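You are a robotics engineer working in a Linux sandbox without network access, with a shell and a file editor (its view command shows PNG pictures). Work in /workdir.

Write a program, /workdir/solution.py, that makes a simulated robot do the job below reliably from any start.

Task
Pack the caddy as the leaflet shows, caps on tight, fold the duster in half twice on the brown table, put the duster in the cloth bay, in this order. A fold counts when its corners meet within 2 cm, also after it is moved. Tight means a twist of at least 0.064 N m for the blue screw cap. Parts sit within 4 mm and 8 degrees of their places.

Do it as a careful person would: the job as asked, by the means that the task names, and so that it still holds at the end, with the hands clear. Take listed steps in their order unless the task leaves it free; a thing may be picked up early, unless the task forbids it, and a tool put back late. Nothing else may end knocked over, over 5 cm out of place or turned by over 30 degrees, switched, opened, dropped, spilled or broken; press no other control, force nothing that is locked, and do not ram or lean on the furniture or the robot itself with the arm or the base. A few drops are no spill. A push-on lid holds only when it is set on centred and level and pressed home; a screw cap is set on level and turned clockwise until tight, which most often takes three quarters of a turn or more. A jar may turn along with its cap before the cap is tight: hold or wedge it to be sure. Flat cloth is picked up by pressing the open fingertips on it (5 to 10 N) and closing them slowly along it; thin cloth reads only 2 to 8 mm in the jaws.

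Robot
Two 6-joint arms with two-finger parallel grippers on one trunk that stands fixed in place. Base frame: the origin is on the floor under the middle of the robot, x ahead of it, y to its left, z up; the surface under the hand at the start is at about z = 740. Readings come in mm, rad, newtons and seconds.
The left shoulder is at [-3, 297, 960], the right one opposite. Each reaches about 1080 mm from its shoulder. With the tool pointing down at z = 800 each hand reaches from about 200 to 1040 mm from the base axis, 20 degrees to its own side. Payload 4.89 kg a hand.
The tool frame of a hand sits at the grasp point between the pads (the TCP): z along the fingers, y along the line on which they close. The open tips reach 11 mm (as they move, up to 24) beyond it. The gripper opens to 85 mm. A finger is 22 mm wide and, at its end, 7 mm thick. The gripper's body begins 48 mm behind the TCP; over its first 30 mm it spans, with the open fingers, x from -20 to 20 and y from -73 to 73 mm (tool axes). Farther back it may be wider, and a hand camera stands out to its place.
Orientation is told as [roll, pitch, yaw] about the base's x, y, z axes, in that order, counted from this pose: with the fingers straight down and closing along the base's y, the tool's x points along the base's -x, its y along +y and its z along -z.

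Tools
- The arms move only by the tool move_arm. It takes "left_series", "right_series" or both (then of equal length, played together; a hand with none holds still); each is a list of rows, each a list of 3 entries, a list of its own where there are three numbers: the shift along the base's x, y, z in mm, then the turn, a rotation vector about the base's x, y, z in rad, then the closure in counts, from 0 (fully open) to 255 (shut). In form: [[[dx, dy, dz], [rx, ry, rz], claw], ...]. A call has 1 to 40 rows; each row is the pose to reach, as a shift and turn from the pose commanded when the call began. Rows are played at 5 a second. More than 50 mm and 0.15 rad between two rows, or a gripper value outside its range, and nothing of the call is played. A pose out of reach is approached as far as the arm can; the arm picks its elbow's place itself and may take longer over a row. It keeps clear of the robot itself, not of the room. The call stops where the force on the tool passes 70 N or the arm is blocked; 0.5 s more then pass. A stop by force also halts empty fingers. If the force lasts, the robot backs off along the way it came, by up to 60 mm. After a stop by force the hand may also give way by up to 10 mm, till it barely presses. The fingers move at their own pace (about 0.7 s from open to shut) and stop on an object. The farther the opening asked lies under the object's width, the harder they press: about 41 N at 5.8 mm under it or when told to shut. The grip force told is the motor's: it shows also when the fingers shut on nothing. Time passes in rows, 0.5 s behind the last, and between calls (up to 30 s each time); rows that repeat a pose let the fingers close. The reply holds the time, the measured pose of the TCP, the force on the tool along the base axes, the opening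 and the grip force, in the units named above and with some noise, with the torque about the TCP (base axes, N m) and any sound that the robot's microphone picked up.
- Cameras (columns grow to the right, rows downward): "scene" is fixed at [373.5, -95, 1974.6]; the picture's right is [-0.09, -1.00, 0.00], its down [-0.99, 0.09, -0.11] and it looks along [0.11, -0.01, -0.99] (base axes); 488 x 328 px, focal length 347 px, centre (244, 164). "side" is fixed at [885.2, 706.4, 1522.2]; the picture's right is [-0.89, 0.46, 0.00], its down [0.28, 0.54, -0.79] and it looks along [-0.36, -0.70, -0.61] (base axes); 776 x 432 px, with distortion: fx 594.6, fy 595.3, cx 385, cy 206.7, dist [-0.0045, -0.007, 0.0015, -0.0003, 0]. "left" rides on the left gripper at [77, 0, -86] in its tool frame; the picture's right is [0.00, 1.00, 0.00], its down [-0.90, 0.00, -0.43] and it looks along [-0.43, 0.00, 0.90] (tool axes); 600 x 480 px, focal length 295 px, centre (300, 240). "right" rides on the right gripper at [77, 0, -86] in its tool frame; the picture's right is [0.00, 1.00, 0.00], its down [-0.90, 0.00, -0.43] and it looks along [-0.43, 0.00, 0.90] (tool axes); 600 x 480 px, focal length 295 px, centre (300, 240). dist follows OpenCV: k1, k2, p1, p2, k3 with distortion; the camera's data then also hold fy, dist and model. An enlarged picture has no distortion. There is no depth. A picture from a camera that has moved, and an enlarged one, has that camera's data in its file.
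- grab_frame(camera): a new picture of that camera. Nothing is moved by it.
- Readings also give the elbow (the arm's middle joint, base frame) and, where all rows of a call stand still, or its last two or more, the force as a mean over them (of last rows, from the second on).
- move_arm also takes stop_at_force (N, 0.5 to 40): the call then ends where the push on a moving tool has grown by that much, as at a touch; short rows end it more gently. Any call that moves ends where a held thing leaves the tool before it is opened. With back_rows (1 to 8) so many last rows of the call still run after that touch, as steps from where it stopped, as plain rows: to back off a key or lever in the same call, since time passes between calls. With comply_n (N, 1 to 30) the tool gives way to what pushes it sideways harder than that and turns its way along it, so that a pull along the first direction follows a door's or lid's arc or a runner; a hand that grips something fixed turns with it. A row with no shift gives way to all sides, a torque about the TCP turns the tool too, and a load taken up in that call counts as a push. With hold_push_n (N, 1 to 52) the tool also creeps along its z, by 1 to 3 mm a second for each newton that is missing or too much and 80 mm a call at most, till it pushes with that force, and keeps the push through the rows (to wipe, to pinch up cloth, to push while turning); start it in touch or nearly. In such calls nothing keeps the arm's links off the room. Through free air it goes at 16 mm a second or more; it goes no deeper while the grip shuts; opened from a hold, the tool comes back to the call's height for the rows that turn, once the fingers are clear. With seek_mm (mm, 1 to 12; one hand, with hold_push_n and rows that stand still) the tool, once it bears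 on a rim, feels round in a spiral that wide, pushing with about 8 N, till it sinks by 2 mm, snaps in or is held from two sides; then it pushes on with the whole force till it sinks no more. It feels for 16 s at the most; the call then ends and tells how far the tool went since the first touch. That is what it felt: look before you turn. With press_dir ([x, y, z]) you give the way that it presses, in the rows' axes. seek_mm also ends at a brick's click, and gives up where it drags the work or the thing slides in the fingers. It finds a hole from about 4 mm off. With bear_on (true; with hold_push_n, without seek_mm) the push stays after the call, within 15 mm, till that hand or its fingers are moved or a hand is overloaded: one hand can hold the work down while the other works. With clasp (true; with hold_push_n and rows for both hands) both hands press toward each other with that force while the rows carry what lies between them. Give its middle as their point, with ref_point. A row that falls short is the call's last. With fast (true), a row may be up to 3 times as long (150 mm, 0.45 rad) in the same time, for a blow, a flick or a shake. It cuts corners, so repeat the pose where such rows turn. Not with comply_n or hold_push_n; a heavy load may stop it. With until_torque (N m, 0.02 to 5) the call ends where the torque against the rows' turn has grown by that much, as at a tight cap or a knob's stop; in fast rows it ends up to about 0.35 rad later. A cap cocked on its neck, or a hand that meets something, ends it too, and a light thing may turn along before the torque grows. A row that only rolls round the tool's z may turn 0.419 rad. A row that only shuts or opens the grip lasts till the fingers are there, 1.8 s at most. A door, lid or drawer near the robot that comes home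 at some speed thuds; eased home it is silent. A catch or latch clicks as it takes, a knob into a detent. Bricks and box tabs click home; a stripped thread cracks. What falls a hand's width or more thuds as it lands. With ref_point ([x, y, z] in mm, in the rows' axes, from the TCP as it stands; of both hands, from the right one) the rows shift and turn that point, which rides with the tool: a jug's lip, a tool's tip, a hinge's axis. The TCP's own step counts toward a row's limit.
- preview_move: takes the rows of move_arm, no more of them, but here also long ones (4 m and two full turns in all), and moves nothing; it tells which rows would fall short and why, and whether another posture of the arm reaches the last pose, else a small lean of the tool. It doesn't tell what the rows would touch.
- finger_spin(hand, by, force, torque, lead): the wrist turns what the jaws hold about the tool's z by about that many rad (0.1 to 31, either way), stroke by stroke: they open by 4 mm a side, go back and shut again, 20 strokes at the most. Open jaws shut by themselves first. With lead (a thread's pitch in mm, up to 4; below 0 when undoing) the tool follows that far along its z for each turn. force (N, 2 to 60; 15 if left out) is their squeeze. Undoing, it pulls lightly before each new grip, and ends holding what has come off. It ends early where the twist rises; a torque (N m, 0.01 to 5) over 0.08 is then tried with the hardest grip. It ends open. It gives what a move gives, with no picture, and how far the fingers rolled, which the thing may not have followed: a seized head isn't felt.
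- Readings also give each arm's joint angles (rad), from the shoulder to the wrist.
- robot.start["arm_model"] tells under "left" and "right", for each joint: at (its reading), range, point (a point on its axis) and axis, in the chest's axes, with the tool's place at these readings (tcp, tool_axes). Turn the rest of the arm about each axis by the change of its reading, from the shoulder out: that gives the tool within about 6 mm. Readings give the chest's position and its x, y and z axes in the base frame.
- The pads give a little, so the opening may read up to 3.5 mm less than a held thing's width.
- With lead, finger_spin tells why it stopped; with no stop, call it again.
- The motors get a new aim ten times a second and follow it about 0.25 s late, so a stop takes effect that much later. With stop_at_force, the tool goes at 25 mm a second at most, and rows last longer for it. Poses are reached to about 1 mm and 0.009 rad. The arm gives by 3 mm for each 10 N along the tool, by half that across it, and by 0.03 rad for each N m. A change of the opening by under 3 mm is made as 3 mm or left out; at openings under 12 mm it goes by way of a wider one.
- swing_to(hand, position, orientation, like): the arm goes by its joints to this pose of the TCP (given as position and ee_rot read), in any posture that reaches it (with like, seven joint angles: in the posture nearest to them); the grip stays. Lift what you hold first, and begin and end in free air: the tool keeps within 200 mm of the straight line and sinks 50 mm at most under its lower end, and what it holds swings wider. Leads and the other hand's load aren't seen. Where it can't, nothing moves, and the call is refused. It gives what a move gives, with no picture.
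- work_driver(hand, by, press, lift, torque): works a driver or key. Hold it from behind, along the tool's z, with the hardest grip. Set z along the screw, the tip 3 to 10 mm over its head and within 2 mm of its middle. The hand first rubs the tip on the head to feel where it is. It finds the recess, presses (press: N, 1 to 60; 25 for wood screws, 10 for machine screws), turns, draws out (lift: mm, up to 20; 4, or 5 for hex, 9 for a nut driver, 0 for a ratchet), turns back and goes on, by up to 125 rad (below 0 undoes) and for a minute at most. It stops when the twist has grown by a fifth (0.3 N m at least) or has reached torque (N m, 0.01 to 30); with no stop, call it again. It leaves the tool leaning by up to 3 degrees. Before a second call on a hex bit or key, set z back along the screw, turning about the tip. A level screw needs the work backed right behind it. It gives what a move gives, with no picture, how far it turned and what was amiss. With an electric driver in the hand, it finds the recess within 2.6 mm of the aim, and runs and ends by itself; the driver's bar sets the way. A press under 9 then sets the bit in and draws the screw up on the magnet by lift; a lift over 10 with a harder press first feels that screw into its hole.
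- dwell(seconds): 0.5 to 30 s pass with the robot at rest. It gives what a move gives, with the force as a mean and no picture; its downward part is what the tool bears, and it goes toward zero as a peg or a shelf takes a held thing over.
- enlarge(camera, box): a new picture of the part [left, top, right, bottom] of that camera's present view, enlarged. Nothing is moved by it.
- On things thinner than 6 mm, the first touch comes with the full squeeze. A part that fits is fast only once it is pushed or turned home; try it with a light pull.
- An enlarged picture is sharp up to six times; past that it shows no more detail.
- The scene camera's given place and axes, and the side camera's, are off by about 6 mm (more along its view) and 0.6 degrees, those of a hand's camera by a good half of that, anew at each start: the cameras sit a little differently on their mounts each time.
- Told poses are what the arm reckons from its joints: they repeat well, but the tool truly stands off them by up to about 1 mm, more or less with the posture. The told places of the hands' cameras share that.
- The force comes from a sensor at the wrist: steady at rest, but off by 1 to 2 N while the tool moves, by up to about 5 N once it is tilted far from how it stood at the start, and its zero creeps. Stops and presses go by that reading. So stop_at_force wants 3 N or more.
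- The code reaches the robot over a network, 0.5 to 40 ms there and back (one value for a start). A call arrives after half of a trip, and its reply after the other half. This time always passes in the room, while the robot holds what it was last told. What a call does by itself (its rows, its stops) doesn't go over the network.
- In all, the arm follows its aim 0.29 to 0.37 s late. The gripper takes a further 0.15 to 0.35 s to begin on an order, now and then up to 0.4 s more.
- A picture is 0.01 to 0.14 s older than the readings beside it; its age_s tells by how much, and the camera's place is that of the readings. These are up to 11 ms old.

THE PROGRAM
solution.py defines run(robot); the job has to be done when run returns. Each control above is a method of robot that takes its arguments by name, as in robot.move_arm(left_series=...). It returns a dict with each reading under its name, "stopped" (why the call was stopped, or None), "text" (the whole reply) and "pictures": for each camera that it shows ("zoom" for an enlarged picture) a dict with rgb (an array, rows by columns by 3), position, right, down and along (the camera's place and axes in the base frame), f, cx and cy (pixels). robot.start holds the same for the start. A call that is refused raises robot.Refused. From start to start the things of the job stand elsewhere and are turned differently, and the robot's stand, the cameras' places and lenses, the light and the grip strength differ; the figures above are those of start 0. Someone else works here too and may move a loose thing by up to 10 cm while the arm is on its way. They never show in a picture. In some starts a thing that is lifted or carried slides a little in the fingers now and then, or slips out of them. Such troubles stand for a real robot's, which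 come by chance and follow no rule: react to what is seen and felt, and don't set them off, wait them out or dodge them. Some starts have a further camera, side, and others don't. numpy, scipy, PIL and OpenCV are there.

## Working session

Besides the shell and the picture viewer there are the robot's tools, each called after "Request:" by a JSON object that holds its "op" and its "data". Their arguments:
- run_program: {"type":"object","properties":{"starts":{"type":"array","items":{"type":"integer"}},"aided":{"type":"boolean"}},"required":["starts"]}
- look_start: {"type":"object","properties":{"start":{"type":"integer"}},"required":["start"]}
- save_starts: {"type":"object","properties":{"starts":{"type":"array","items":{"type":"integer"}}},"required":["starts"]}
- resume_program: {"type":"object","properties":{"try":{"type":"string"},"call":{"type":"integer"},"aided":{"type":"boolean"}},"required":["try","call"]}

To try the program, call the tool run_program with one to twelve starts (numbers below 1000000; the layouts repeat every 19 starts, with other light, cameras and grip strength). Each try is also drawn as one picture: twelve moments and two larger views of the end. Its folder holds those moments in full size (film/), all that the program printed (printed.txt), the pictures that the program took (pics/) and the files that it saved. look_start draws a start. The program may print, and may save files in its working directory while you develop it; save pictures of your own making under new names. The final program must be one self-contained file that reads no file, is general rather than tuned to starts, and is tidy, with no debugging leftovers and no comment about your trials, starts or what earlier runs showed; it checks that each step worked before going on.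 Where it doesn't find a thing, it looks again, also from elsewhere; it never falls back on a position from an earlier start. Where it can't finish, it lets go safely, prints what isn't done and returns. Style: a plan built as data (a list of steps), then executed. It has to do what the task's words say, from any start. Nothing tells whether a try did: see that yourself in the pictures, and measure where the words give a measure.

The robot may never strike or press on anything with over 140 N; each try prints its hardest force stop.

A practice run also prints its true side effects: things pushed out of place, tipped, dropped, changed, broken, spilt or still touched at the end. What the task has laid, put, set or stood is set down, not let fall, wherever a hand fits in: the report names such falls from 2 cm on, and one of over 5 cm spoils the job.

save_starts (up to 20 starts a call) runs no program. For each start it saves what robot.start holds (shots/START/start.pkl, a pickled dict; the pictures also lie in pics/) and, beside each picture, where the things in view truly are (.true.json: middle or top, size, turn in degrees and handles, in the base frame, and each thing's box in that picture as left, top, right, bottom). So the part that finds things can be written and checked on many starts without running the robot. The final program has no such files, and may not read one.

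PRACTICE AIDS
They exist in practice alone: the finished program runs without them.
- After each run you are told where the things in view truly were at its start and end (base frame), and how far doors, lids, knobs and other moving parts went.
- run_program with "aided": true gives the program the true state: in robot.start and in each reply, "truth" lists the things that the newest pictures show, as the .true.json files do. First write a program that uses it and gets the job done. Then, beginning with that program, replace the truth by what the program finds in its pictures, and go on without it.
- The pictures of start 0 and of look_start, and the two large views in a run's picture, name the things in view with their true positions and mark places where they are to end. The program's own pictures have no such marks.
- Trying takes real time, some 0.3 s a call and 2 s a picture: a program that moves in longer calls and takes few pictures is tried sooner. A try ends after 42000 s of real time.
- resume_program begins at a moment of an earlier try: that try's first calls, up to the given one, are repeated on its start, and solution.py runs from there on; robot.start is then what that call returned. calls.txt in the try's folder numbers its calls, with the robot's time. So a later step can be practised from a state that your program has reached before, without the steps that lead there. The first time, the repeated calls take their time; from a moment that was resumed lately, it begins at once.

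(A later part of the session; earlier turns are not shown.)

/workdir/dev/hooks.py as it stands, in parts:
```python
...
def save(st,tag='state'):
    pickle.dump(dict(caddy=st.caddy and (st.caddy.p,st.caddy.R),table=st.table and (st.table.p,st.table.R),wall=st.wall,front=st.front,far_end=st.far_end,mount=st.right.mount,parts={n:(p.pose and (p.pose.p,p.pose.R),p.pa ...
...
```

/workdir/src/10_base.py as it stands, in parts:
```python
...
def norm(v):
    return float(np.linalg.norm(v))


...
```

Request:
{"op": "run_program", "data": {"starts": [113,114,115,116,117,118,119,120,121,122,123,124]}}

```text
start 113: the program ran to its end; ended at 852 s after 334 calls; force stops 0; side effects: none; picture: runs/070_start113/film.png
truly, at the start (base frame, mm): dropper bottle middle [543.0, -156.0, 785.0], turned -80.0 degrees; red spray can middle [542.0, -264.0, 793.0], turned -90.0 degrees; dust blower middle [530.0, -388.0, 796.0], turned -108.0 degrees; polish jar middle [546.0, -475.0, 764.0], turned -31.0 degrees; swab tube middle [488.0, -573.0, 778.0], turned 16.0 degrees; soft dusting brush middle [427.0, -429.0, 759.0], turned -4.0 degrees; stiff flux brush middle [463.0, -431.0, 759.0], turned -4.0 degrees; blue screw cap middle [477.0, -192.0, 750.0], turned -73.0 degrees; red snap cap middle [439.0, -266.0, 755.0], turned -63.0 degrees; green push cap middle [438.0, -49.0, 748.0], turned 136.0 degrees; duster middle [665.0, 94.0, 741.0], its own corners [[488.0, 252.0, 742.0], [508.0, -71.0, 741.0], [831.0, -57.0, 741.0], [811.0, 265.0, 741.0]], 100% lying open; brown table top [744.0, -170.0, 740.0], turned -90.0 degrees; cloth bay top [709.0, -283.0, 746.0], turned -90.0 degrees; brush rest middle [446.0, -415.0, 749.0], turned -94.0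 degrees; teal caddy middle [709.0, -360.0, 766.0], turned -90.0 degrees
truly, at the end (base frame, mm): dropper bottle middle [641.0, -427.0, 791.0], turned -89.0 degrees; red spray can middle [641.0, -500.0, 799.0], turned -89.0 degrees; dust blower middle [709.0, -428.0, 802.0], turned -107.0 degrees; polish jar middle [709.0, -499.0, 770.0], turned -29.0 degrees; swab tube middle [778.0, -500.0, 784.0], turned 17.0 degrees; soft dusting brush middle [779.0, -408.0, 816.0], turned -59.0 degrees; stiff flux brush middle [779.0, -452.0, 816.0], turned -35.0 degrees; blue screw cap middle [641.0, -427.0, 831.0], turned -79.0 degrees; red snap cap middle [641.0, -500.0, 844.0], turned -62.0 degrees; green push cap middle [778.0, -500.0, 820.0], turned 139.0 degrees; duster middle [704.0, -280.0, 751.0], its own corners [[788.0, -346.0, 750.0], [788.0, -348.0, 747.0], [788.0, -351.0, 749.0], [790.0, -338.0, 750.0]], 26% lying open; brown table top [744.0, -170.0, 740.0], turned -90.0 degrees; cloth bay top [709.0, -283.0, 746.0], turned -90.0 degrees; cleaning kit leaflet middle [933.0, -306.0, 873.0], turned -92.0 degrees; teal caddy middle [709.0, -360.0, 766.0], turned -90.0 degrees; mailer right front ear middle [467.0, 589.0, 741.0], turned to -0.0 degrees (shut 90.0, open 0.0)
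truly, parts that move: mailer right front ear turns from 90 (shut) to 0 (open) degrees: -0 at the start, -0 to -0 on the way, -0 at the end; mailer right inner wall turns from 90 (shut) to 0 (open) degrees: 0 at the start, 0 to 0 on the way, 0 at the end
The caddy is packed, and the duster lies folded in the cloth bay.

start 114: the program ran to its end; ended at 858 s after 352 calls; force stops 0; side effects: none; picture: runs/070_start114/film.png
truly, at the start (base frame, mm): dropper bottle middle [524.0, -175.0, 785.0], turned 159.0 degrees; red spray can middle [521.0, -246.0, 793.0], turned -53.0 degrees; dust blower middle [550.0, -386.0, 796.0], turned -77.0 degrees; polish jar middle [549.0, -483.0, 764.0], turned -93.0 degrees; swab tube middle [526.0, -563.0, 778.0], turned -131.0 degrees; soft dusting brush middle [442.0, -434.0, 759.0], turned -2.0 degrees; stiff flux brush middle [478.0, -435.0, 759.0], turned -2.0 degrees; blue screw cap middle [465.0, -153.0, 750.0], turned -114.0 degrees; red snap cap middle [433.0, -266.0, 755.0], turned -157.0 degrees; green push cap middle [587.0, -145.0, 748.0], turned 104.0 degrees; duster middle [630.0, 72.0, 741.0], its own corners [[440.0, 213.0, 742.0], [489.0, -107.0, 741.0], [809.0, -63.0, 741.0], [760.0, 256.0, 741.0]], 100% lying open; brown table top [744.0, -170.0, 740.0], turned -90.0 degrees; cloth bay top [709.0, -283.0, 746.0], turned -90.0 degrees; brush rest middle [461.0, -420.0, 749.0], turned -92.0 degrees; teal caddy middle [709.0, -360.0, 766.0], turned -90.0 degrees; label middle [652.0, 375.0, 815.0], turned -90.0 degrees
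truly, at the end (base frame, mm): dropper bottle middle [640.0, -428.0, 791.0], turned 138.0 degrees; red spray can middle [641.0, -500.0, 799.0], turned -53.0 degrees; dust blower middle [709.0, -428.0, 802.0], turned -77.0 degrees; polish jar middle [709.0, -500.0, 770.0], turned -93.0 degrees; swab tube middle [777.0, -499.0, 784.0], turned -130.0 degrees; soft dusting brush middle [779.0, -408.0, 816.0], turned -54.0 degrees; stiff flux brush middle [779.0, -452.0, 816.0], turned -3.0 degrees; blue screw cap middle [640.0, -428.0, 831.0], turned -133.0 degrees; red snap cap middle [641.0, -500.0, 844.0], turned -166.0 degrees; green push cap middle [777.0, -499.0, 820.0], turned 110.0 degrees; duster middle [707.0, -281.0, 751.0], its own corners [[787.0, -358.0, 750.0], [788.0, -350.0, 747.0], [790.0, -354.0, 748.0], [788.0, -352.0, 750.0]], 26% lying open; brown table top [744.0, -170.0, 740.0], turned -90.0 degrees; cloth bay top [709.0, -283.0, 746.0], turned -90.0 degrees; cleaning kit leaflet middle [967.0, -317.0, 873.0], turned -92.0 degrees; teal caddy middle [709.0, -360.0, 766.0], turned -90.0 degrees; mailer right front ear middle [467.0, 589.0, 741.0], turned to -0.0 degrees (shut 90.0, open 0.0)
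truly, parts that move: mailer right inner wall turns from 90 (shut) to 0 (open) degrees: 0 at the start, 0 to 0 on the way, 0 at the end; mailer right front ear turns from 90 (shut) to 0 (open) degrees: -0 at the start, -0 to -0 on the way, -0 at the end
The caddy is packed, and the duster lies folded in the cloth bay.

start 115: the program ran to its end; ended at 838 s after 345 calls; force stops 0; side effects: none; picture: runs/070_start115/film.png
truly, at the start (base frame, mm): dropper bottle middle [515.0, -220.0, 785.0], turned 104.0 degrees; red spray can middle [499.0, -285.0, 793.0], turned -97.0 degrees; dust blower middle [504.0, -374.0, 796.0], turned -99.0 degrees; polish jar middle [503.0, -467.0, 764.0], turned -89.0 degrees; swab tube middle [515.0, -548.0, 778.0], turned -178.0 degrees; soft dusting brush middle [380.0, -454.0, 759.0], turned 5.0 degrees; stiff flux brush middle [416.0, -451.0, 759.0], turned 5.0 degrees; blue screw cap middle [461.0, -177.0, 750.0], turned -1.0 degrees; red snap cap middle [403.0, -265.0, 755.0], turned -92.0 degrees; green push cap middle [402.0, -334.0, 748.0], turned 150.0 degrees; duster middle [589.0, 70.0, 741.0], its own corners [[439.0, 253.0, 742.0], [410.0, -69.0, 741.0], [731.0, -105.0, 741.0], [760.0, 217.0, 741.0]], 100% lying open; brown table top [694.0, -170.0, 740.0], turned -90.0 degrees; cloth bay top [659.0, -283.0, 746.0], turned -90.0 degrees; brush rest middle [398.0, -438.0, 749.0], turned -85.0 degrees; teal caddy middle [659.0, -360.0, 766.0], turned -90.0 degrees
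truly, at the end (base frame, mm): dropper bottle middle [592.0, -428.0, 791.0], turned 86.0 degrees; red spray can middle [591.0, -499.0, 799.0], turned -96.0 degrees; dust blower middle [659.0, -428.0, 802.0], turned -88.0 degrees; polish jar middle [659.0, -499.0, 770.0], turned -92.0 degrees; swab tube middle [727.0, -499.0, 784.0], turned -177.0 degrees; soft dusting brush middle [729.0, -409.0, 816.0], turned -52.0 degrees; stiff flux brush middle [729.0, -452.0, 816.0], turned -5.0 degrees; blue screw cap middle [592.0, -428.0, 831.0], turned -15.0 degrees; red snap cap middle [591.0, -499.0, 844.0], turned -91.0 degrees; green push cap middle [727.0, -499.0, 820.0], turned 145.0 degrees; duster middle [655.0, -289.0, 751.0], its own corners [[743.0, -354.0, 750.0], [740.0, -349.0, 747.0], [745.0, -352.0, 748.0], [744.0, -347.0, 750.0]], 27% lying open; brown table top [694.0, -170.0, 740.0], turned -90.0 degrees; cloth bay top [659.0, -283.0, 746.0], turned -90.0 degrees; cleaning kit leaflet middle [889.0, -353.0, 873.0], turned -90.0 degrees; teal caddy middle [659.0, -360.0, 766.0], turned -90.0 degrees; mailer right front ear middle [417.0, 589.0, 741.0], turned to -0.0 degrees (shut 90.0, open 0.0)
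truly, parts that move: mailer right front ear turns from 90 (shut) to 0 (open) degrees: -0 at the start, -0 to -0 on the way, -0 at the end; mailer right inner wall turns from 90 (shut) to 0 (open) degrees: 0 at the start, 0 to 0 on the way, 0 at the end; mailer right wall top turns from 90 (shut) to 0 (open) degrees: 0 at the start, 0 to 0 on the way, 0 at the end
The caddy is packed, and the duster lies folded in the cloth bay.

start 116: the program ran to its end; ended at 867 s after 344 calls; force stops 0; side effects: kit can cap on the floor; picture: runs/070_start116/film.png
truly, at the start (base frame, mm): dropper bottle middle [447.0, -169.0, 785.0], turned -148.0 degrees; red spray can middle [425.0, -260.0, 793.0], turned -79.0 degrees; dust blower middle [445.0, -377.0, 796.0], turned -66.0 degrees; polish jar middle [442.0, -506.0, 764.0], turned -73.0 degrees; swab tube middle [500.0, -575.0, 778.0], turned 102.0 degrees; soft dusting brush middle [337.0, -445.0, 759.0], turned 5.0 degrees; stiff flux brush middle [373.0, -442.0, 759.0], turned 5.0 degrees; blue screw cap middle [382.0, -158.0, 750.0], turned 176.0 degrees; red snap cap middle [341.0, -270.0, 755.0], turned -101.0 degrees; green push cap middle [370.0, -337.0, 748.0], turned -84.0 degrees; duster middle [538.0, 67.0, 741.0], its own corners [[350.0, 211.0, 742.0], [394.0, -109.0, 741.0], [715.0, -72.0, 741.0], [671.0, 248.0, 741.0]], 100% lying open; brown table top [644.0, -170.0, 740.0], turned -90.0 degrees; cloth bay top [609.0, -283.0, 746.0], turned -90.0 degrees; brush rest middle [355.0, -428.0, 749.0], turned -85.0 degrees; teal caddy middle [609.0, -360.0, 766.0], turned -90.0 degrees; cleaning kit leaflet middle [859.0, -245.0, 873.0], turned -87.0 degrees
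truly, at the end (base frame, mm): dropper bottle middle [541.0, -427.0, 791.0], turned -164.0 degrees; red spray can middle [570.0, -557.0, 780.0], turned 168.0 degrees; dust blower middle [609.0, -428.0, 802.0], turned -66.0 degrees; polish jar middle [609.0, -500.0, 770.0], turned -73.0 degrees; swab tube middle [677.0, -499.0, 784.0], turned 102.0 degrees; soft dusting brush middle [679.0, -409.0, 816.0], turned -48.0 degrees; stiff flux brush middle [679.0, -452.0, 816.0], turned -9.0 degrees; blue screw cap middle [541.0, -427.0, 831.0], turned 160.0 degrees; red snap cap middle [56.0, -593.0, 21.0], turned 165.0 degrees; green push cap middle [677.0, -499.0, 820.0], turned -95.0 degrees; duster middle [538.0, 67.0, 741.0], its own corners [[350.0, 211.0, 742.0], [394.0, -109.0, 741.0], [715.0, -72.0, 741.0], [671.0, 248.0, 741.0]], 100% lying open; brown table top [644.0, -170.0, 740.0], turned -90.0 degrees; cloth bay top [609.0, -283.0, 746.0], turned -90.0 degrees; teal caddy middle [609.0, -360.0, 766.0], turned -90.0 degrees; cleaning kit leaflet middle [859.0, -245.0, 873.0], turned -87.0 degrees; label middle [552.0, 375.0, 815.0], turned -90.0 degrees
truly, parts that move: mailer right inner wall turns from 90 (shut) to 0 (open) degrees: 0 at the start, 0 to 0 on the way, 0 at the end; mailer right wall top turns from 90 (shut) to 0 (open) degrees: 0 at the start, 0 to 0 on the way, 0 at the end
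Could not stand the spray can in its pocket: the spray can slipped out of the jaws.
Could not stand the spray can in its pocket: the spray can does not go into its place.
Could not stand the spray can in its pocket: the spray can slipped out of the jaws.
Could not stand the spray can in its pocket: the hand cannot get at the spray can.
Could not stand the dropper bottle in its pocket: the red cap was not found.
Could not stand the spray can in its pocket: the hand cannot get at the spray can.
Could not stand the spray can in its pocket: the hand cannot get at the spray can.
Could not press the red cap on the spray can: the spray can is not in its pocket.
Could not stand the spray can in its pocket: the hand cannot get at the spray can.
Could not press the red cap on the spray can: the spray can is not in its pocket.
Could not stand the spray can in its pocket: the hand cannot get at the spray can.
Could not press the red cap on the spray can: the spray can is not in its pocket.
Could not stand the spray can in its pocket: the hand cannot get at the spray can.
Could not press the red cap on the spray can: the spray can is not in its pocket.
Not done: stand the spray can in its pocket; press the red cap on the spray can; find the duster and the table's end; fold the duster in half; turn the duster lengthwise; fold the duster in half again; turn the duster's corners to the table's edge; lay the duster in the cloth bay; see that the duster lies within the bay.

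start 117: the program ran to its end; ended at 823 s after 334 calls; force stops 0; side effects: none; picture: runs/070_start117/film.png
truly, at the start (base frame, mm): dropper bottle middle [615.0, -258.0, 785.0], turned -92.0 degrees; red spray can middle [586.0, -331.0, 793.0], turned -90.0 degrees; dust blower middle [604.0, -444.0, 796.0], turned -102.0 degrees; polish jar middle [602.0, -536.0, 764.0], turned -87.0 degrees; swab tube middle [499.0, -617.0, 778.0], turned -28.0 degrees; soft dusting brush middle [486.0, -509.0, 759.0], turned 0.0 degrees; stiff flux brush middle [522.0, -509.0, 759.0], turned 0.0 degrees; blue screw cap middle [699.0, -194.0, 750.0], turned -167.0 degrees; red snap cap middle [510.0, -319.0, 755.0], turned 51.0 degrees; green push cap middle [527.0, -398.0, 748.0], turned 42.0 degrees; duster middle [707.0, -5.0, 741.0], its own corners [[530.0, 153.0, 742.0], [550.0, -170.0, 741.0], [873.0, -156.0, 741.0], [853.0, 166.0, 741.0]], 100% lying open; brown table top [794.0, -220.0, 740.0], turned -90.0 degrees; cloth bay top [759.0, -333.0, 746.0], turned -90.0 degrees; brush rest middle [505.0, -494.0, 749.0], turned -90.0 degrees; label middle [702.0, 325.0, 815.0], turned -90.0 degrees; label feeder middle [745.0, 325.0, 777.0], turned -90.0 degrees
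truly, at the end (base frame, mm): dropper bottle middle [692.0, -477.0, 791.0], turned -99.0 degrees; red spray can middle [690.0, -549.0, 799.0], turned -89.0 degrees; dust blower middle [758.0, -478.0, 802.0], turned -102.0 degrees; polish jar middle [759.0, -549.0, 770.0], turned -87.0 degrees; swab tube middle [828.0, -549.0, 784.0], turned -29.0 degrees; soft dusting brush middle [829.0, -458.0, 816.0], turned -53.0 degrees; stiff flux brush middle [830.0, -502.0, 816.0], turned -7.0 degrees; blue screw cap middle [692.0, -477.0, 831.0], turned -174.0 degrees; red snap cap middle [690.0, -549.0, 844.0], turned 51.0 degrees; green push cap middle [828.0, -549.0, 820.0], turned 25.0 degrees; duster middle [756.0, -331.0, 751.0], its own corners [[839.0, -405.0, 751.0], [838.0, -394.0, 747.0], [839.0, -400.0, 748.0], [840.0, -403.0, 749.0]], 26% lying open; brown table top [794.0, -220.0, 740.0], turned -90.0 degrees; cloth bay top [759.0, -333.0, 746.0], turned -90.0 degrees; cleaning kit leaflet middle [999.0, -317.0, 873.0], turned -90.0 degrees; teal caddy middle [759.0, -410.0, 766.0], turned -90.0 degrees; mailer right front ear middle [517.0, 539.0, 741.0], turned to -0.0 degrees (shut 90.0, open 0.0)
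truly, parts that move: mailer right front ear turns from 90 (shut) to 0 (open) degrees: -0 at the start, -0 to -0 on the way, -0 at the end; mailer front wall turns from 90 (shut) to 0 (open) degrees: 0 at the start, 0 to 0 on the way, 0 at the end; mailer right outer wall turns from 90 (shut) to 0 (open) degrees: -0 at the start, -0 to -0 on the way, -0 at the end
The caddy is packed, and the duster lies folded in the cloth bay.

start 118: the program ran to its end; ended at 848 s after 343 calls; force stops 0; side effects: none; picture: runs/070_start118/film.png
truly, at the start (base frame, mm): dropper bottle middle [474.0, -166.0, 785.0], turned 12.0 degrees; red spray can middle [602.0, -267.0, 793.0], turned -123.0 degrees; dust blower middle [589.0, -367.0, 796.0], turned -97.0 degrees; polish jar middle [593.0, -482.0, 764.0], turned -112.0 degrees; swab tube middle [577.0, -556.0, 778.0], turned -37.0 degrees; soft dusting brush middle [494.0, -460.0, 759.0], turned 0.0 degrees; stiff flux brush middle [530.0, -460.0, 759.0], turned 0.0 degrees; blue screw cap middle [538.0, -230.0, 750.0], turned 104.0 degrees; red snap cap middle [593.0, -157.0, 755.0], turned -96.0 degrees; green push cap middle [526.0, -328.0, 748.0], turned -92.0 degrees; duster middle [669.0, 82.0, 741.0], its own corners [[504.0, 251.0, 742.0], [503.0, -72.0, 741.0], [826.0, -80.0, 741.0], [827.0, 243.0, 741.0]], 100% lying open; brown table top [794.0, -170.0, 740.0], turned -90.0 degrees; cloth bay top [759.0, -283.0, 746.0], turned -90.0 degrees; brush rest middle [513.0, -445.0, 749.0], turned -90.0 degrees; teal caddy middle [759.0, -360.0, 766.0], turned -90.0 degrees; label middle [702.0, 375.0, 815.0], turned -90.0 degrees
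truly, at the end (base frame, mm): dropper bottle middle [691.0, -427.0, 791.0], turned -27.0 degrees; red spray can middle [692.0, -501.0, 799.0], turned -123.0 degrees; dust blower middle [759.0, -428.0, 802.0], turned -96.0 degrees; polish jar middle [759.0, -500.0, 770.0], turned -112.0 degrees; swab tube middle [828.0, -500.0, 784.0], turned -37.0 degrees; soft dusting brush middle [829.0, -409.0, 816.0], turned -66.0 degrees; stiff flux brush middle [829.0, -452.0, 816.0], turned -8.0 degrees; blue screw cap middle [691.0, -427.0, 831.0], turned 66.0 degrees; red snap cap middle [692.0, -501.0, 844.0], turned -95.0 degrees; green push cap middle [828.0, -500.0, 820.0], turned -95.0 degrees; duster middle [754.0, -282.0, 751.0], its own corners [[839.0, -355.0, 751.0], [839.0, -349.0, 747.0], [839.0, -352.0, 749.0], [839.0, -347.0, 750.0]], 26% lying open; brown table top [794.0, -170.0, 740.0], turned -90.0 degrees; cloth bay top [759.0, -283.0, 746.0], turned -90.0 degrees; cleaning kit leaflet middle [1009.0, -326.0, 873.0], turned -85.0 degrees; teal caddy middle [759.0, -360.0, 766.0], turned -90.0 degrees; wire reel middle [554.0, 395.0, 750.0], turned -90.0 degrees
truly, parts that move: mailer right inner wall turns from 90 (shut) to 0 (open) degrees: 0 at the start, 0 to 0 on the way, 0 at the end; mailer right front ear turns from 90 (shut) to 0 (open) degrees: -0 at the start, -0 to -0 on the way, -0 at the end
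The caddy is packed, and the duster lies folded in the cloth bay.

start 119: the program ran to its end; ended at 860 s after 341 calls; force stops 0; side effects: none; picture: runs/070_start119/film.png
truly, at the start (base frame, mm): dropper bottle middle [490.0, -253.0, 785.0], turned -91.0 degrees; red spray can middle [410.0, -316.0, 793.0], turned -112.0 degrees; dust blower middle [463.0, -393.0, 796.0], turned -94.0 degrees; polish jar middle [505.0, -501.0, 764.0], turned -76.0 degrees; swab tube middle [474.0, -586.0, 778.0], turned 179.0 degrees; soft dusting brush middle [390.0, -510.0, 759.0], turned -2.0 degrees; stiff flux brush middle [426.0, -512.0, 759.0], turned -2.0 degrees; blue screw cap middle [426.0, -248.0, 750.0], turned 37.0 degrees; red snap cap middle [378.0, -186.0, 755.0], turned -165.0 degrees; green push cap middle [385.0, -390.0, 748.0], turned -117.0 degrees; duster middle [568.0, 45.0, 741.0], its own corners [[392.0, 204.0, 742.0], [411.0, -119.0, 741.0], [733.0, -107.0, 741.0], [715.0, 215.0, 741.0]], 100% lying open; brown table top [694.0, -220.0, 740.0], turned -90.0 degrees; cloth bay top [659.0, -333.0, 746.0], turned -90.0 degrees; brush rest middle [410.0, -496.0, 749.0], turned -92.0 degrees
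truly, at the end (base frame, mm): dropper bottle middle [591.0, -478.0, 791.0], turned -106.0 degrees; red spray can middle [592.0, -550.0, 799.0], turned -112.0 degrees; dust blower middle [659.0, -479.0, 802.0], turned -95.0 degrees; polish jar middle [659.0, -551.0, 770.0], turned -75.0 degrees; swab tube middle [727.0, -550.0, 784.0], turned -178.0 degrees; soft dusting brush middle [729.0, -458.0, 816.0], turned -85.0 degrees; stiff flux brush middle [730.0, -503.0, 816.0], turned -24.0 degrees; blue screw cap middle [591.0, -478.0, 831.0], turned 23.0 degrees; red snap cap middle [592.0, -550.0, 844.0], turned -165.0 degrees; green push cap middle [727.0, -550.0, 820.0], turned -108.0 degrees; duster middle [657.0, -331.0, 751.0], its own corners [[743.0, -397.0, 752.0], [740.0, -398.0, 747.0], [744.0, -400.0, 748.0], [742.0, -395.0, 750.0]], 27% lying open; brown table top [694.0, -220.0, 740.0], turned -90.0 degrees; cloth bay top [659.0, -333.0, 746.0], turned -90.0 degrees; cleaning kit leaflet middle [917.0, -297.0, 873.0], turned -91.0 degrees; teal caddy middle [659.0, -410.0, 766.0], turned -90.0 degrees; mailer right front ear middle [417.0, 539.0, 741.0], turned to -0.0 degrees (shut 90.0, open 0.0)
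truly, parts that move: mailer right front ear turns from 90 (shut) to 0 (open) degrees: -0 at the start, -0 to -0 on the way, -0 at the end; mailer right outer wall turns from 90 (shut) to 0 (open) degrees: -0 at the start, -0 to -0 on the way, -0 at the end; mailer right wall top turns from 90 (shut) to 0 (open) degrees: 0 at the start, 0 to 0 on the way, 0 at the end
The caddy is packed, and the duster lies folded in the cloth bay.

start 120: the program ran to its end; ended at 845 s after 341 calls; force stops 0; side effects: none; picture: runs/070_start120/film.png
truly, at the start (base frame, mm): dropper bottle middle [539.0, -272.0, 785.0], turned 81.0 degrees; red spray can middle [611.0, -269.0, 793.0], turned -98.0 degrees; dust blower middle [607.0, -384.0, 796.0], turned -81.0 degrees; polish jar middle [597.0, -489.0, 764.0], turned -102.0 degrees; swab tube middle [613.0, -565.0, 778.0], turned 48.0 degrees; soft dusting brush middle [501.0, -515.0, 759.0], turned -2.0 degrees; stiff flux brush middle [537.0, -516.0, 759.0], turned -2.0 degrees; blue screw cap middle [497.0, -114.0, 750.0], turned 8.0 degrees; red snap cap middle [472.0, -322.0, 755.0], turned 77.0 degrees; green push cap middle [516.0, -398.0, 748.0], turned -74.0 degrees; duster middle [704.0, -21.0, 741.0], its own corners [[520.0, 128.0, 742.0], [556.0, -194.0, 741.0], [877.0, -164.0, 741.0], [841.0, 158.0, 741.0]], 100% lying open; brown table top [794.0, -220.0, 740.0], turned -90.0 degrees; cloth bay top [759.0, -333.0, 746.0], turned -90.0 degrees; brush rest middle [520.0, -501.0, 749.0], turned -92.0 degrees; label middle [702.0, 325.0, 815.0], turned -90.0 degrees
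truly, at the end (base frame, mm): dropper bottle middle [693.0, -478.0, 791.0], turned 73.0 degrees; red spray can middle [691.0, -550.0, 799.0], turned -97.0 degrees; dust blower middle [759.0, -478.0, 802.0], turned -82.0 degrees; polish jar middle [759.0, -550.0, 770.0], turned -102.0 degrees; swab tube middle [827.0, -550.0, 784.0], turned 49.0 degrees; soft dusting brush middle [829.0, -458.0, 816.0], turned -44.0 degrees; stiff flux brush middle [829.0, -502.0, 816.0], turned -8.0 degrees; blue screw cap middle [693.0, -478.0, 831.0], turned -1.0 degrees; red snap cap middle [691.0, -550.0, 844.0], turned 78.0 degrees; green push cap middle [827.0, -550.0, 820.0], turned -84.0 degrees; duster middle [759.0, -334.0, 751.0], its own corners [[838.0, -412.0, 750.0], [839.0, -402.0, 747.0], [841.0, -408.0, 749.0], [840.0, -403.0, 750.0]], 27% lying open; brown table top [794.0, -220.0, 740.0], turned -90.0 degrees; cloth bay top [759.0, -333.0, 746.0], turned -90.0 degrees; cleaning kit leaflet middle [999.0, -336.0, 873.0], turned -95.0 degrees; teal caddy middle [759.0, -410.0, 766.0], turned -90.0 degrees; mailer right front ear middle [517.0, 539.0, 741.0], turned to -0.0 degrees (shut 90.0, open 0.0)
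truly, parts that move: mailer right inner wall turns from 90 (shut) to 0 (open) degrees: 0 at the start, 0 to 0 on the way, 0 at the end; mailer right front ear turns from 90 (shut) to 0 (open) degrees: -0 at the start, -0 to -0 on the way, -0 at the end; mailer front wall turns from 90 (shut) to 0 (open) degrees: 0 at the start, 0 to 0 on the way, 0 at the end; mailer right outer wall turns from 90 (shut) to 0 (open) degrees: -0 at the start, -0 to -0 on the way, -0 at the end
The caddy is packed, and the duster lies folded in the cloth bay.

start 121: the program ran to its end; ended at 841 s after 347 calls; force stops 0; side effects: none; picture: runs/070_start121/film.png
truly, at the start (base frame, mm): dropper bottle middle [461.0, -157.0, 785.0], turned -103.0 degrees; red spray can middle [311.0, -93.0, 793.0], turned 116.0 degrees; dust blower middle [427.0, -336.0, 796.0], turned -159.0 degrees; polish jar middle [452.0, -419.0, 764.0], turned -75.0 degrees; swab tube middle [486.0, -579.0, 778.0], turned 178.0 degrees; soft dusting brush middle [340.0, -473.0, 759.0], turned -8.0 degrees; stiff flux brush middle [376.0, -478.0, 759.0], turned -8.0 degrees; blue screw cap middle [468.0, -216.0, 750.0], turned -124.0 degrees; red snap cap middle [345.0, -271.0, 755.0], turned 174.0 degrees; green push cap middle [337.0, -332.0, 748.0], turned 151.0 degrees; duster middle [533.0, 80.0, 741.0], its own corners [[368.0, 249.0, 742.0], [367.0, -74.0, 741.0], [690.0, -82.0, 741.0], [691.0, 241.0, 741.0]], 100% lying open; brown table top [644.0, -170.0, 740.0], turned -90.0 degrees; cloth bay top [609.0, -283.0, 746.0], turned -90.0 degrees; brush rest middle [361.0, -461.0, 749.0], turned -98.0 degrees; label middle [552.0, 375.0, 815.0], turned -90.0 degrees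; teal caddy middle [609.0, -360.0, 766.0], turned -90.0 degrees
truly, at the end (base frame, mm): dropper bottle middle [540.0, -428.0, 791.0], turned -138.0 degrees; red spray can middle [541.0, -501.0, 799.0], turned 116.0 degrees; dust blower middle [609.0, -428.0, 802.0], turned -160.0 degrees; polish jar middle [609.0, -501.0, 770.0], turned -74.0 degrees; swab tube middle [678.0, -501.0, 784.0], turned 179.0 degrees; soft dusting brush middle [679.0, -409.0, 816.0], turned -49.0 degrees; stiff flux brush middle [680.0, -452.0, 816.0], turned -7.0 degrees; blue screw cap middle [540.0, -428.0, 831.0], turned -162.0 degrees; red snap cap middle [541.0, -501.0, 844.0], turned 174.0 degrees; green push cap middle [678.0, -501.0, 820.0], turned 154.0 degrees; duster middle [612.0, -282.0, 752.0], its own corners [[695.0, -352.0, 758.0], [687.0, -343.0, 748.0], [693.0, -346.0, 750.0], [688.0, -348.0, 751.0]], 26% lying open; brown table top [644.0, -170.0, 740.0], turned -90.0 degrees; cloth bay top [609.0, -283.0, 746.0], turned -90.0 degrees; cleaning kit leaflet middle [830.0, -310.0, 873.0], turned -89.0 degrees; teal caddy middle [609.0, -360.0, 766.0], turned -90.0 degrees; label middle [552.0, 375.0, 815.0], turned -90.0 degrees
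truly, parts that move: mailer right inner wall turns from 90 (shut) to 0 (open) degrees: 0 at the start, 0 to 0 on the way, 0 at the end; mailer right wall top turns from 90 (shut) to 0 (open) degrees: 0 at the start, 0 to 0 on the way, 0 at the end
The caddy is packed, and the duster lies folded in the cloth bay.

start 122: the program ran to its end; ended at 809 s after 335 calls; force stops 0; side effects: none; picture: runs/070_start122/film.png
truly, at the start (base frame, mm): dropper bottle middle [544.0, -241.0, 785.0], turned -72.0 degrees; red spray can middle [598.0, -317.0, 793.0], turned -85.0 degrees; dust blower middle [602.0, -410.0, 796.0], turned -79.0 degrees; polish jar middle [599.0, -491.0, 764.0], turned -86.0 degrees; swab tube middle [632.0, -625.0, 778.0], turned -82.0 degrees; soft dusting brush middle [499.0, -513.0, 759.0], turned -7.0 degrees; stiff flux brush middle [535.0, -517.0, 759.0], turned -7.0 degrees; blue screw cap middle [460.0, -410.0, 750.0], turned 179.0 degrees; red snap cap middle [518.0, -316.0, 755.0], turned -173.0 degrees; green push cap middle [515.0, -403.0, 748.0], turned -163.0 degrees; duster middle [718.0, -24.0, 741.0], its own corners [[538.0, 130.0, 742.0], [565.0, -192.0, 741.0], [887.0, -172.0, 741.0], [861.0, 150.0, 741.0]], 100% lying open; brown table top [794.0, -220.0, 740.0], turned -90.0 degrees; cloth bay top [759.0, -333.0, 746.0], turned -90.0 degrees; brush rest middle [519.0, -500.0, 749.0], turned -97.0 degrees; teal caddy middle [759.0, -410.0, 766.0], turned -90.0 degrees; label middle [702.0, 325.0, 815.0], turned -90.0 degrees
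truly, at the end (base frame, mm): dropper bottle middle [692.0, -479.0, 791.0], turned -90.0 degrees; red spray can middle [692.0, -550.0, 799.0], turned -85.0 degrees; dust blower middle [759.0, -477.0, 802.0], turned -69.0 degrees; polish jar middle [760.0, -550.0, 770.0], turned -76.0 degrees; swab tube middle [827.0, -550.0, 784.0], turned -83.0 degrees; soft dusting brush middle [829.0, -459.0, 816.0], turned -58.0 degrees; stiff flux brush middle [830.0, -502.0, 816.0], turned -48.0 degrees; blue screw cap middle [692.0, -479.0, 831.0], turned 161.0 degrees; red snap cap middle [692.0, -550.0, 844.0], turned -173.0 degrees; green push cap middle [827.0, -550.0, 820.0], turned -163.0 degrees; duster middle [751.0, -335.0, 751.0], its own corners [[838.0, -405.0, 749.0], [833.0, -400.0, 747.0], [836.0, -400.0, 749.0], [823.0, -398.0, 753.0]], 25% lying open; brown table top [794.0, -220.0, 740.0], turned -90.0 degrees; cloth bay top [759.0, -333.0, 746.0], turned -90.0 degrees; cleaning kit leaflet middle [1020.0, -330.0, 873.0], turned -93.0 degrees; teal caddy middle [759.0, -410.0, 766.0], turned -90.0 degrees; mailer right outer wall middle [606.0, 530.0, 741.0], turned to -0.0 degrees (shut 90.0, open 0.0)
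truly, parts that move: mailer right outer wall turns from 90 (shut) to 0 (open) degrees: -0 at the start, -0 to -0 on the way, -0 at the end; mailer right wall top turns from 90 (shut) to 0 (open) degrees: 0 at the start, 0 to 0 on the way, 0 at the end; mailer right inner wall turns from 90 (shut) to 0 (open) degrees: 0 at the start, 0 to 0 on the way, 0 at the end; mailer right front ear turns from 90 (shut) to 0 (open) degrees: -0 at the start, -0 to -0 on the way, -0 at the end; mailer front wall turns from 90 (shut) to 0 (open) degrees: 0 at the start, 0 to 0 on the way, 0 at the end
The caddy is packed, and the duster lies folded in the cloth bay.

start 123: the program ran to its end; ended at 882 s after 360 calls; force stops 0; side effects: none; picture: runs/070_start123/film.png
truly, at the start (base frame, mm): dropper bottle middle [526.0, -212.0, 785.0], turned 101.0 degrees; red spray can middle [600.0, -306.0, 793.0], turned -70.0 degrees; dust blower middle [604.0, -468.0, 796.0], turned -93.0 degrees; polish jar middle [599.0, -553.0, 764.0], turned -98.0 degrees; swab tube middle [502.0, -616.0, 778.0], turned 142.0 degrees; soft dusting brush middle [486.0, -494.0, 759.0], turned 4.0 degrees; stiff flux brush middle [522.0, -492.0, 759.0], turned 4.0 degrees; blue screw cap middle [605.0, -238.0, 750.0], turned 103.0 degrees; red snap cap middle [521.0, -309.0, 755.0], turned -9.0 degrees; green push cap middle [643.0, -632.0, 748.0], turned -140.0 degrees; duster middle [713.0, 30.0, 741.0], its own corners [[529.0, 179.0, 742.0], [564.0, -142.0, 741.0], [886.0, -113.0, 741.0], [851.0, 208.0, 741.0]], 100% lying open; brown table top [794.0, -220.0, 740.0], turned -90.0 degrees; cloth bay top [759.0, -333.0, 746.0], turned -90.0 degrees; brush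 rest middle [504.0, -478.0, 749.0], turned -86.0 degrees; label middle [702.0, 325.0, 815.0], turned -90.0 degrees
truly, at the end (base frame, mm): dropper bottle middle [691.0, -478.0, 791.0], turned 69.0 degrees; red spray can middle [692.0, -550.0, 799.0], turned -69.0 degrees; dust blower middle [759.0, -477.0, 802.0], turned -91.0 degrees; polish jar middle [759.0, -550.0, 770.0], turned -87.0 degrees; swab tube middle [828.0, -550.0, 784.0], turned 142.0 degrees; soft dusting brush middle [829.0, -459.0, 816.0], turned -57.0 degrees; stiff flux brush middle [829.0, -503.0, 816.0], turned -6.0 degrees; blue screw cap middle [691.0, -478.0, 831.0], turned 71.0 degrees; red snap cap middle [692.0, -550.0, 844.0], turned -9.0 degrees; green push cap middle [828.0, -550.0, 820.0], turned -138.0 degrees; duster middle [758.0, -334.0, 751.0], its own corners [[840.0, -408.0, 750.0], [840.0, -399.0, 747.0], [840.0, -403.0, 748.0], [841.0, -404.0, 750.0]], 26% lying open; brown table top [794.0, -220.0, 740.0], turned -90.0 degrees; cloth bay top [759.0, -333.0, 746.0], turned -90.0 degrees; cleaning kit leaflet middle [1012.0, -320.0, 873.0], turned -86.0 degrees; teal caddy middle [759.0, -410.0, 766.0], turned -90.0 degrees; mailer right inner wall middle [606.0, 461.0, 741.0], turned to 0.0 degrees (shut 90.0, open 0.0)
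truly, parts that move: mailer right inner wall turns from 90 (shut) to 0 (open) degrees: 0 at the start, 0 to 0 on the way, 0 at the end; mailer right outer wall turns from 90 (shut) to 0 (open) degrees: -0 at the start, -0 to -0 on the way, -0 at the end; mailer right wall top turns from 90 (shut) to 0 (open) degrees: 0 at the start, 0 to 0 on the way, 0 at the end; mailer right front ear turns from 90 (shut) to 0 (open) degrees: -0 at the start, -0 to -0 on the way, -0 at the end; mailer front wall turns from 90 (shut) to 0 (open) degrees: 0 at the start, 0 to 0 on the way, 0 at the end
The caddy is packed, and the duster lies folded in the cloth bay.

start 124: the program ran to its end; ended at 855 s after 339 calls; force stops 0; side effects: none; picture: runs/070_start124/film.png
truly, at the start (base frame, mm): dropper bottle middle [426.0, -310.0, 785.0], turned -79.0 degrees; red spray can middle [434.0, -378.0, 793.0], turned -79.0 degrees; dust blower middle [431.0, -478.0, 796.0], turned -79.0 degrees; polish jar middle [352.0, -247.0, 764.0], turned 94.0 degrees; swab tube middle [491.0, -689.0, 778.0], turned -55.0 degrees; soft dusting brush middle [352.0, -608.0, 759.0], turned -13.0 degrees; stiff flux brush middle [387.0, -616.0, 759.0], turned -13.0 degrees; blue screw cap middle [494.0, -236.0, 750.0], turned 42.0 degrees; red snap cap middle [349.0, -320.0, 755.0], turned -10.0 degrees; green push cap middle [335.0, -394.0, 748.0], turned -100.0 degrees; duster middle [554.0, -30.0, 741.0], its own corners [[378.0, 128.0, 742.0], [397.0, -195.0, 741.0], [720.0, -182.0, 741.0], [700.0, 141.0, 741.0]], 100% lying open; brown table top [644.0, -270.0, 740.0], turned -90.0 degrees; cloth bay top [609.0, -383.0, 746.0], turned -90.0 degrees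; brush rest middle [374.0, -597.0, 749.0], turned -103.0 degrees; teal caddy middle [609.0, -460.0, 766.0], turned -90.0 degrees; label middle [552.0, 275.0, 815.0], turned -90.0 degrees
truly, at the end (base frame, mm): dropper bottle middle [542.0, -529.0, 791.0], turned -89.0 degrees; red spray can middle [542.0, -600.0, 799.0], turned -79.0 degrees; dust blower middle [609.0, -528.0, 802.0], turned -80.0 degrees; polish jar middle [609.0, -600.0, 770.0], turned 94.0 degrees; swab tube middle [676.0, -599.0, 784.0], turned -55.0 degrees; soft dusting brush middle [679.0, -509.0, 816.0], turned -50.0 degrees; stiff flux brush middle [680.0, -552.0, 816.0], turned -18.0 degrees; blue screw cap middle [542.0, -529.0, 831.0], turned 28.0 degrees; red snap cap middle [542.0, -600.0, 844.0], turned -10.0 degrees; green push cap middle [676.0, -599.0, 820.0], turned -100.0 degrees; duster middle [608.0, -383.0, 751.0], its own corners [[696.0, -451.0, 749.0], [685.0, -449.0, 747.0], [697.0, -446.0, 747.0], [696.0, -448.0, 748.0]], 27% lying open; brown table top [644.0, -270.0, 740.0], turned -90.0 degrees; cloth bay top [609.0, -383.0, 746.0], turned -90.0 degrees; cleaning kit leaflet middle [841.0, -428.0, 873.0], turned -88.0 degrees; teal caddy middle [609.0, -460.0, 766.0], turned -90.0 degrees; mailer right outer wall middle [456.0, 480.0, 741.0], turned to -0.0 degrees (shut 90.0, open 0.0)
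truly, parts that move: mailer right outer wall turns from 90 (shut) to 0 (open) degrees: -0 at the start, -0 to -0 on the way, -0 at the end; mailer right front ear turns from 90 (shut) to 0 (open) degrees: -0 at the start, -0 to -0 on the way, -0 at the end; mailer right wall top turns from 90 (shut) to 0 (open) degrees: 0 at the start, 0 to 0 on the way, 0 at the end
The caddy is packed, and the duster lies folded in the cloth bay.
```

```bash
cd /workdir; python - <<'E'
import numpy as np
C={113:[[788,-346,750],[788,-348,747],[788,-351,749],[790,-338,750]],114:[[787,-358,750],[788,-350,747],[790,-354,748],[788,-352,750]],115:[[743,-354,750],[740,-349,747],[745,-352,748],[744,-347,750]],117:[[839,-405,751],[838,-394,747],[839,-400,748],[840,-403,749]],118:[[839,-355,751],[839,-349,747],[839,-352,749],[839,-347,750]],119:[[743,-397,752],[740,-398,747],[744,-400,748],[742,-395,750]],120:[[838,-412,750],[839,-402,747],[841,-408,749],[840,-403,750]],121:[[695,-352,758],[687,-343,748],[693,-346,750],[688,-348,751]],122:[[838,-405,749],[833,-400,747],[836,-400,749],[823,-398,753]],123:[[840,-408,750],[840,-399,747],[840,-403,748],[841,-404,750]],124:[[696,-451,749],[685,-449,747],[697,-446,747],[696,-448,748]]}
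for s,c in C.items():
    c=np.array(c,float); print(s, round(np.linalg.norm(c[:,None]-c,axis=-1).max(),1))
E
ls runs/070_start116 runs/070_start116/film; ls runs/070_start116/pics | wc -l; cat runs/070_start116/printed.txt | head -30; head -5 runs/070_start116/calls.txt
```

```text
113 13.2
114 8.6
115 7.1
117 11.7
118 8.1
119 5.9
120 10.5
121 15.7
122 17.0
123 9.5
124 12.4
runs/070_start116:
calls.txt
film
film.png
pics
printed.txt
solution.py

runs/070_start116/film:
00_0s.png
01_32s.png
02_67s.png
03_107s.png
04_137s.png
05_175s.png
06_239s.png
07_337s.png
08_420s.png
09_530s.png
10_696s.png
11_867s.png
180
Could not stand the spray can in its pocket: the spray can slipped out of the jaws.
Could not stand the spray can in its pocket: the spray can does not go into its place.
Could not stand the spray can in its pocket: the spray can slipped out of the jaws.
Could not stand the spray can in its pocket: the hand cannot get at the spray can.
Could not stand the dropper bottle in its pocket: the red cap was not found.
Could not stand the spray can in its pocket: the hand cannot get at the spray can.
Could not stand the spray can in its pocket: the hand cannot get at the spray can.
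Could not press the red cap on the spray can: the spray can is not in its pocket.
Could not stand the spray can in its pocket: the hand cannot get at the spray can.
Could not press the red cap on the spray can: the spray can is not in its pocket.
Could not stand the spray can in its pocket: the hand cannot get at the spray can.
Could not press the red cap on the spray can: the spray can is not in its pocket.
Could not stand the spray can in its pocket: the hand cannot get at the spray can.
Could not press the red cap on the spray can: the spray can is not in its pocket.
Not done: stand the spray can in its pocket; press the red cap on the spray can; find the duster and the table's end; fold the duster in half; turn the duster lengthwise; fold the duster in half again; turn the duster's corners to the table's edge; lay the duster in the cloth bay; see that the duster lies within the bay.
1 4.9 s move_arm
2 10.0 s move_arm
3 10.1 s enlarge
4 19.0 s move_arm
5 20.9 s move_arm
```

View /workdir/runs/070_start116/film.png

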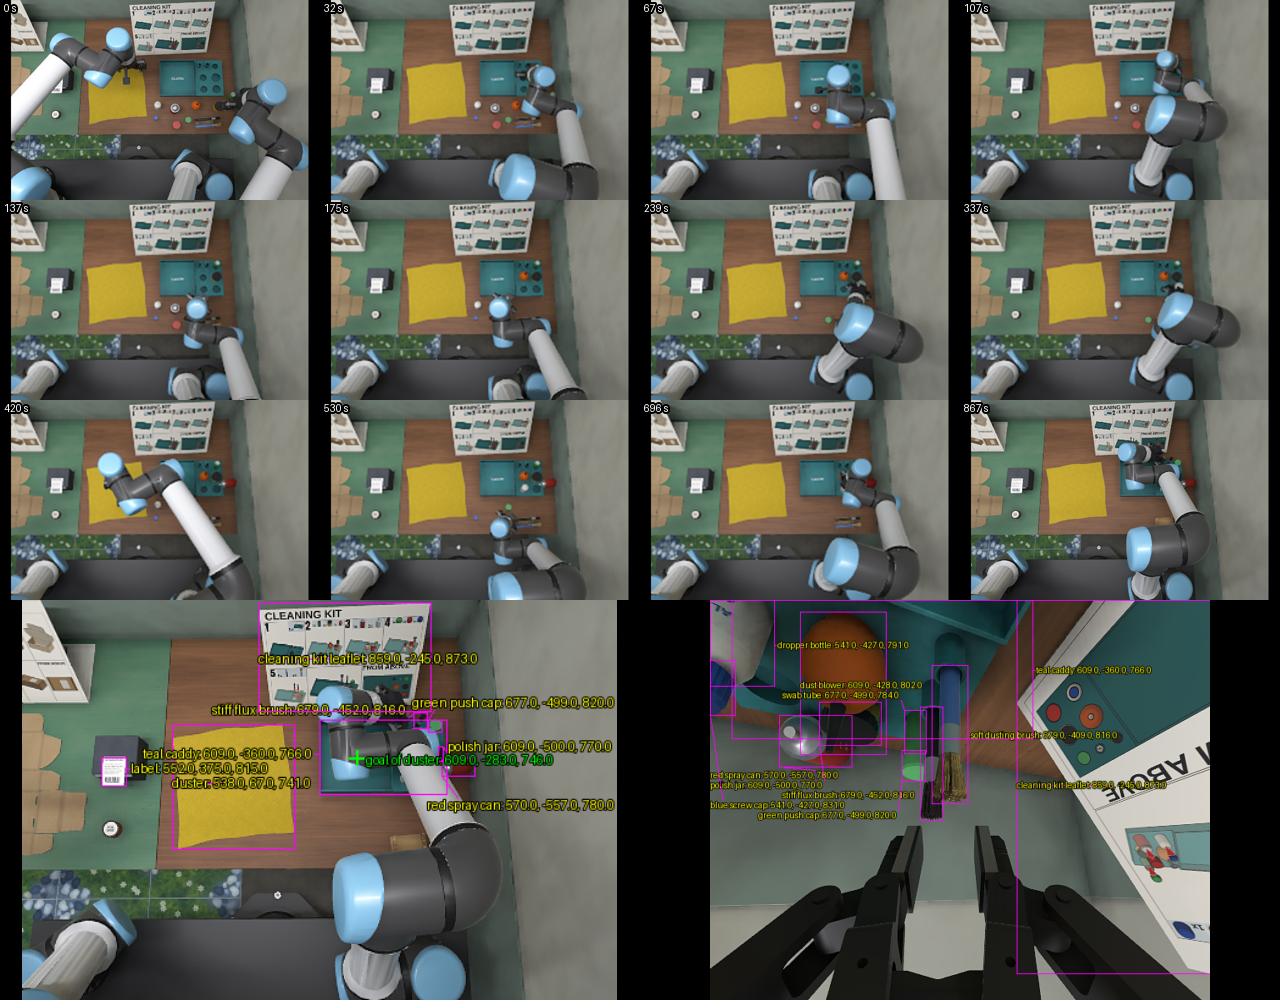

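```bash
cd /workdir; awk '$2>150 && $2<400' runs/070_start116/calls.txt | awk '{printf "%s:%s:%s  ",$1,$2,substr($4,1,4)} END{print ""}'; ls runs/070_start116/pics | grep png | tr '\n' ' '
```

```text
62:151.3:move  63:155.6:move  64:157.6:move  65:159.9:move  66:159.9:enla  67:164.9:move  68:165.0:grab  69:165.1:enla  70:166.3:move  71:169.5:move  72:170.6:move  73:172.8:move  74:175.0:move  75:176.6:move  76:178.1:move  77:182.5:move  78:182.6:grab  79:185.3:move  80:185.3:grab  81:188.2:move  82:188.3:grab  83:195.2:move  84:195.2:grab  85:203.4:move  86:203.4:grab  87:209.8:move  88:209.9:grab  89:217.0:move  90:217.1:grab  91:224.9:move  92:225.0:grab  93:225.1:enla  94:226.2:move  95:228.7:move  96:229.7:move  97:232.0:move  98:238.9:move  99:238.9:enla  100:240.2:move  101:242.5:move  102:259.8:move  103:261.2:move  104:262.5:move  105:264.4:move  106:264.4:enla  107:265.7:move  108:268.6:move  109:285.9:move  110:287.3:move  111:288.4:move  112:290.3:move  113:290.3:enla  114:291.9:move  115:294.4:move  116:311.7:move  117:313.1:move  118:314.2:move  119:316.1:move  120:316.1:enla  121:317.5:move  122:320.1:move  123:337.4:move  124:338.8:move  125:340.1:move  126:341.5:move  127:348.2:move  128:348.2:enla  129:349.4:move  130:351.8:move  131:353.6:move  132:355.5:move  133:357.7:move  134:361.6:move  135:361.6:grab  136:366.8:move  137:366.8:grab  138:366.9:enla  139:368.7:move  140:368.8:grab  141:368.9:enla  142:370.0:move  143:372.5:move  144:373.5:move  145:375.8:move  146:381.8:move  147:383.7:move  148:385.5:move  149:390.6:move  150:390.6:grab  151:393.6:move  152:393.6:grab  153:396.5:move  154:396.5:grab  
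000_left.png 000_right.png 000_scene.png 000_side.png 004_zoom.png 008_zoom.png 011_zoom.png 014_zoom.png 017_zoom.png 020_zoom.png 027_right.png 030_right.png 033_right.png 036_right.png 037_zoom.png 044_zoom.png 051_zoom.png 054_right.png 055_zoom.png 062_zoom.png 068_zoom.png 071_right.png 072_zoom.png 079_zoom.png 085_zoom.png 088_right.png 089_zoom.png 099_right.png 102_right.png 104_right.png 107_right.png 109_right.png 112_right.png 114_right.png 117_right.png 118_zoom.png 125_zoom.png 133_zoom.png 141_zoom.png 149_zoom.png 158_zoom.png 166_right.png 168_right.png 169_zoom.png 171_right.png 172_zoom.png 182_right.png 184_right.png 187_right.png 189_right.png 191_right.png 194_right.png 196_right.png 199_right.png 201_right.png 203_right.png 205_right.png 207_right.png 210_right.png 212_right.png 218_right.png 220_right.png 221_zoom.png 228_zoom.png 233_zoom.png 236_right.png 238_right.png 240_right.png 242_right.png 243_zoom.png 249_zoom.png 264_zoom.png 267_right.png 268_zoom.png 274_zoom.png 327_zoom.png 331_right.png 332_zoom.png 338_zoom.png 344_right.png 345_zoom.png 353_zoom.png 360_zoom.png 362_right.png 363_zoom.png 370_zoom.png 376_right.png 377_zoom.png 383_zoom.png 390_zoom.png 
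```

```bash
cd /workdir; python - <<'E'
from PIL import Image, ImageDraw
n=['088_right','089_zoom','099_right','102_right','104_right','107_right','109_right','114_right','117_right','118_zoom','125_zoom','133_zoom','141_zoom','158_zoom','166_right','169_zoom','171_right','172_zoom','182_right','184_right']
W,H=360,288
im=Image.new('RGB',(W*5,H*4))
for i,x in enumerate(n):
    p=Image.open(f'runs/070_start116/pics/{x}.png').convert('RGB').resize((W,H)); ImageDraw.Draw(p).text((3,3),x,fill=(255,255,0)); im.paste(p,(i%5*W,i//5*H))
im.save('view/s116.png')
E
```

```text
(no output)
```

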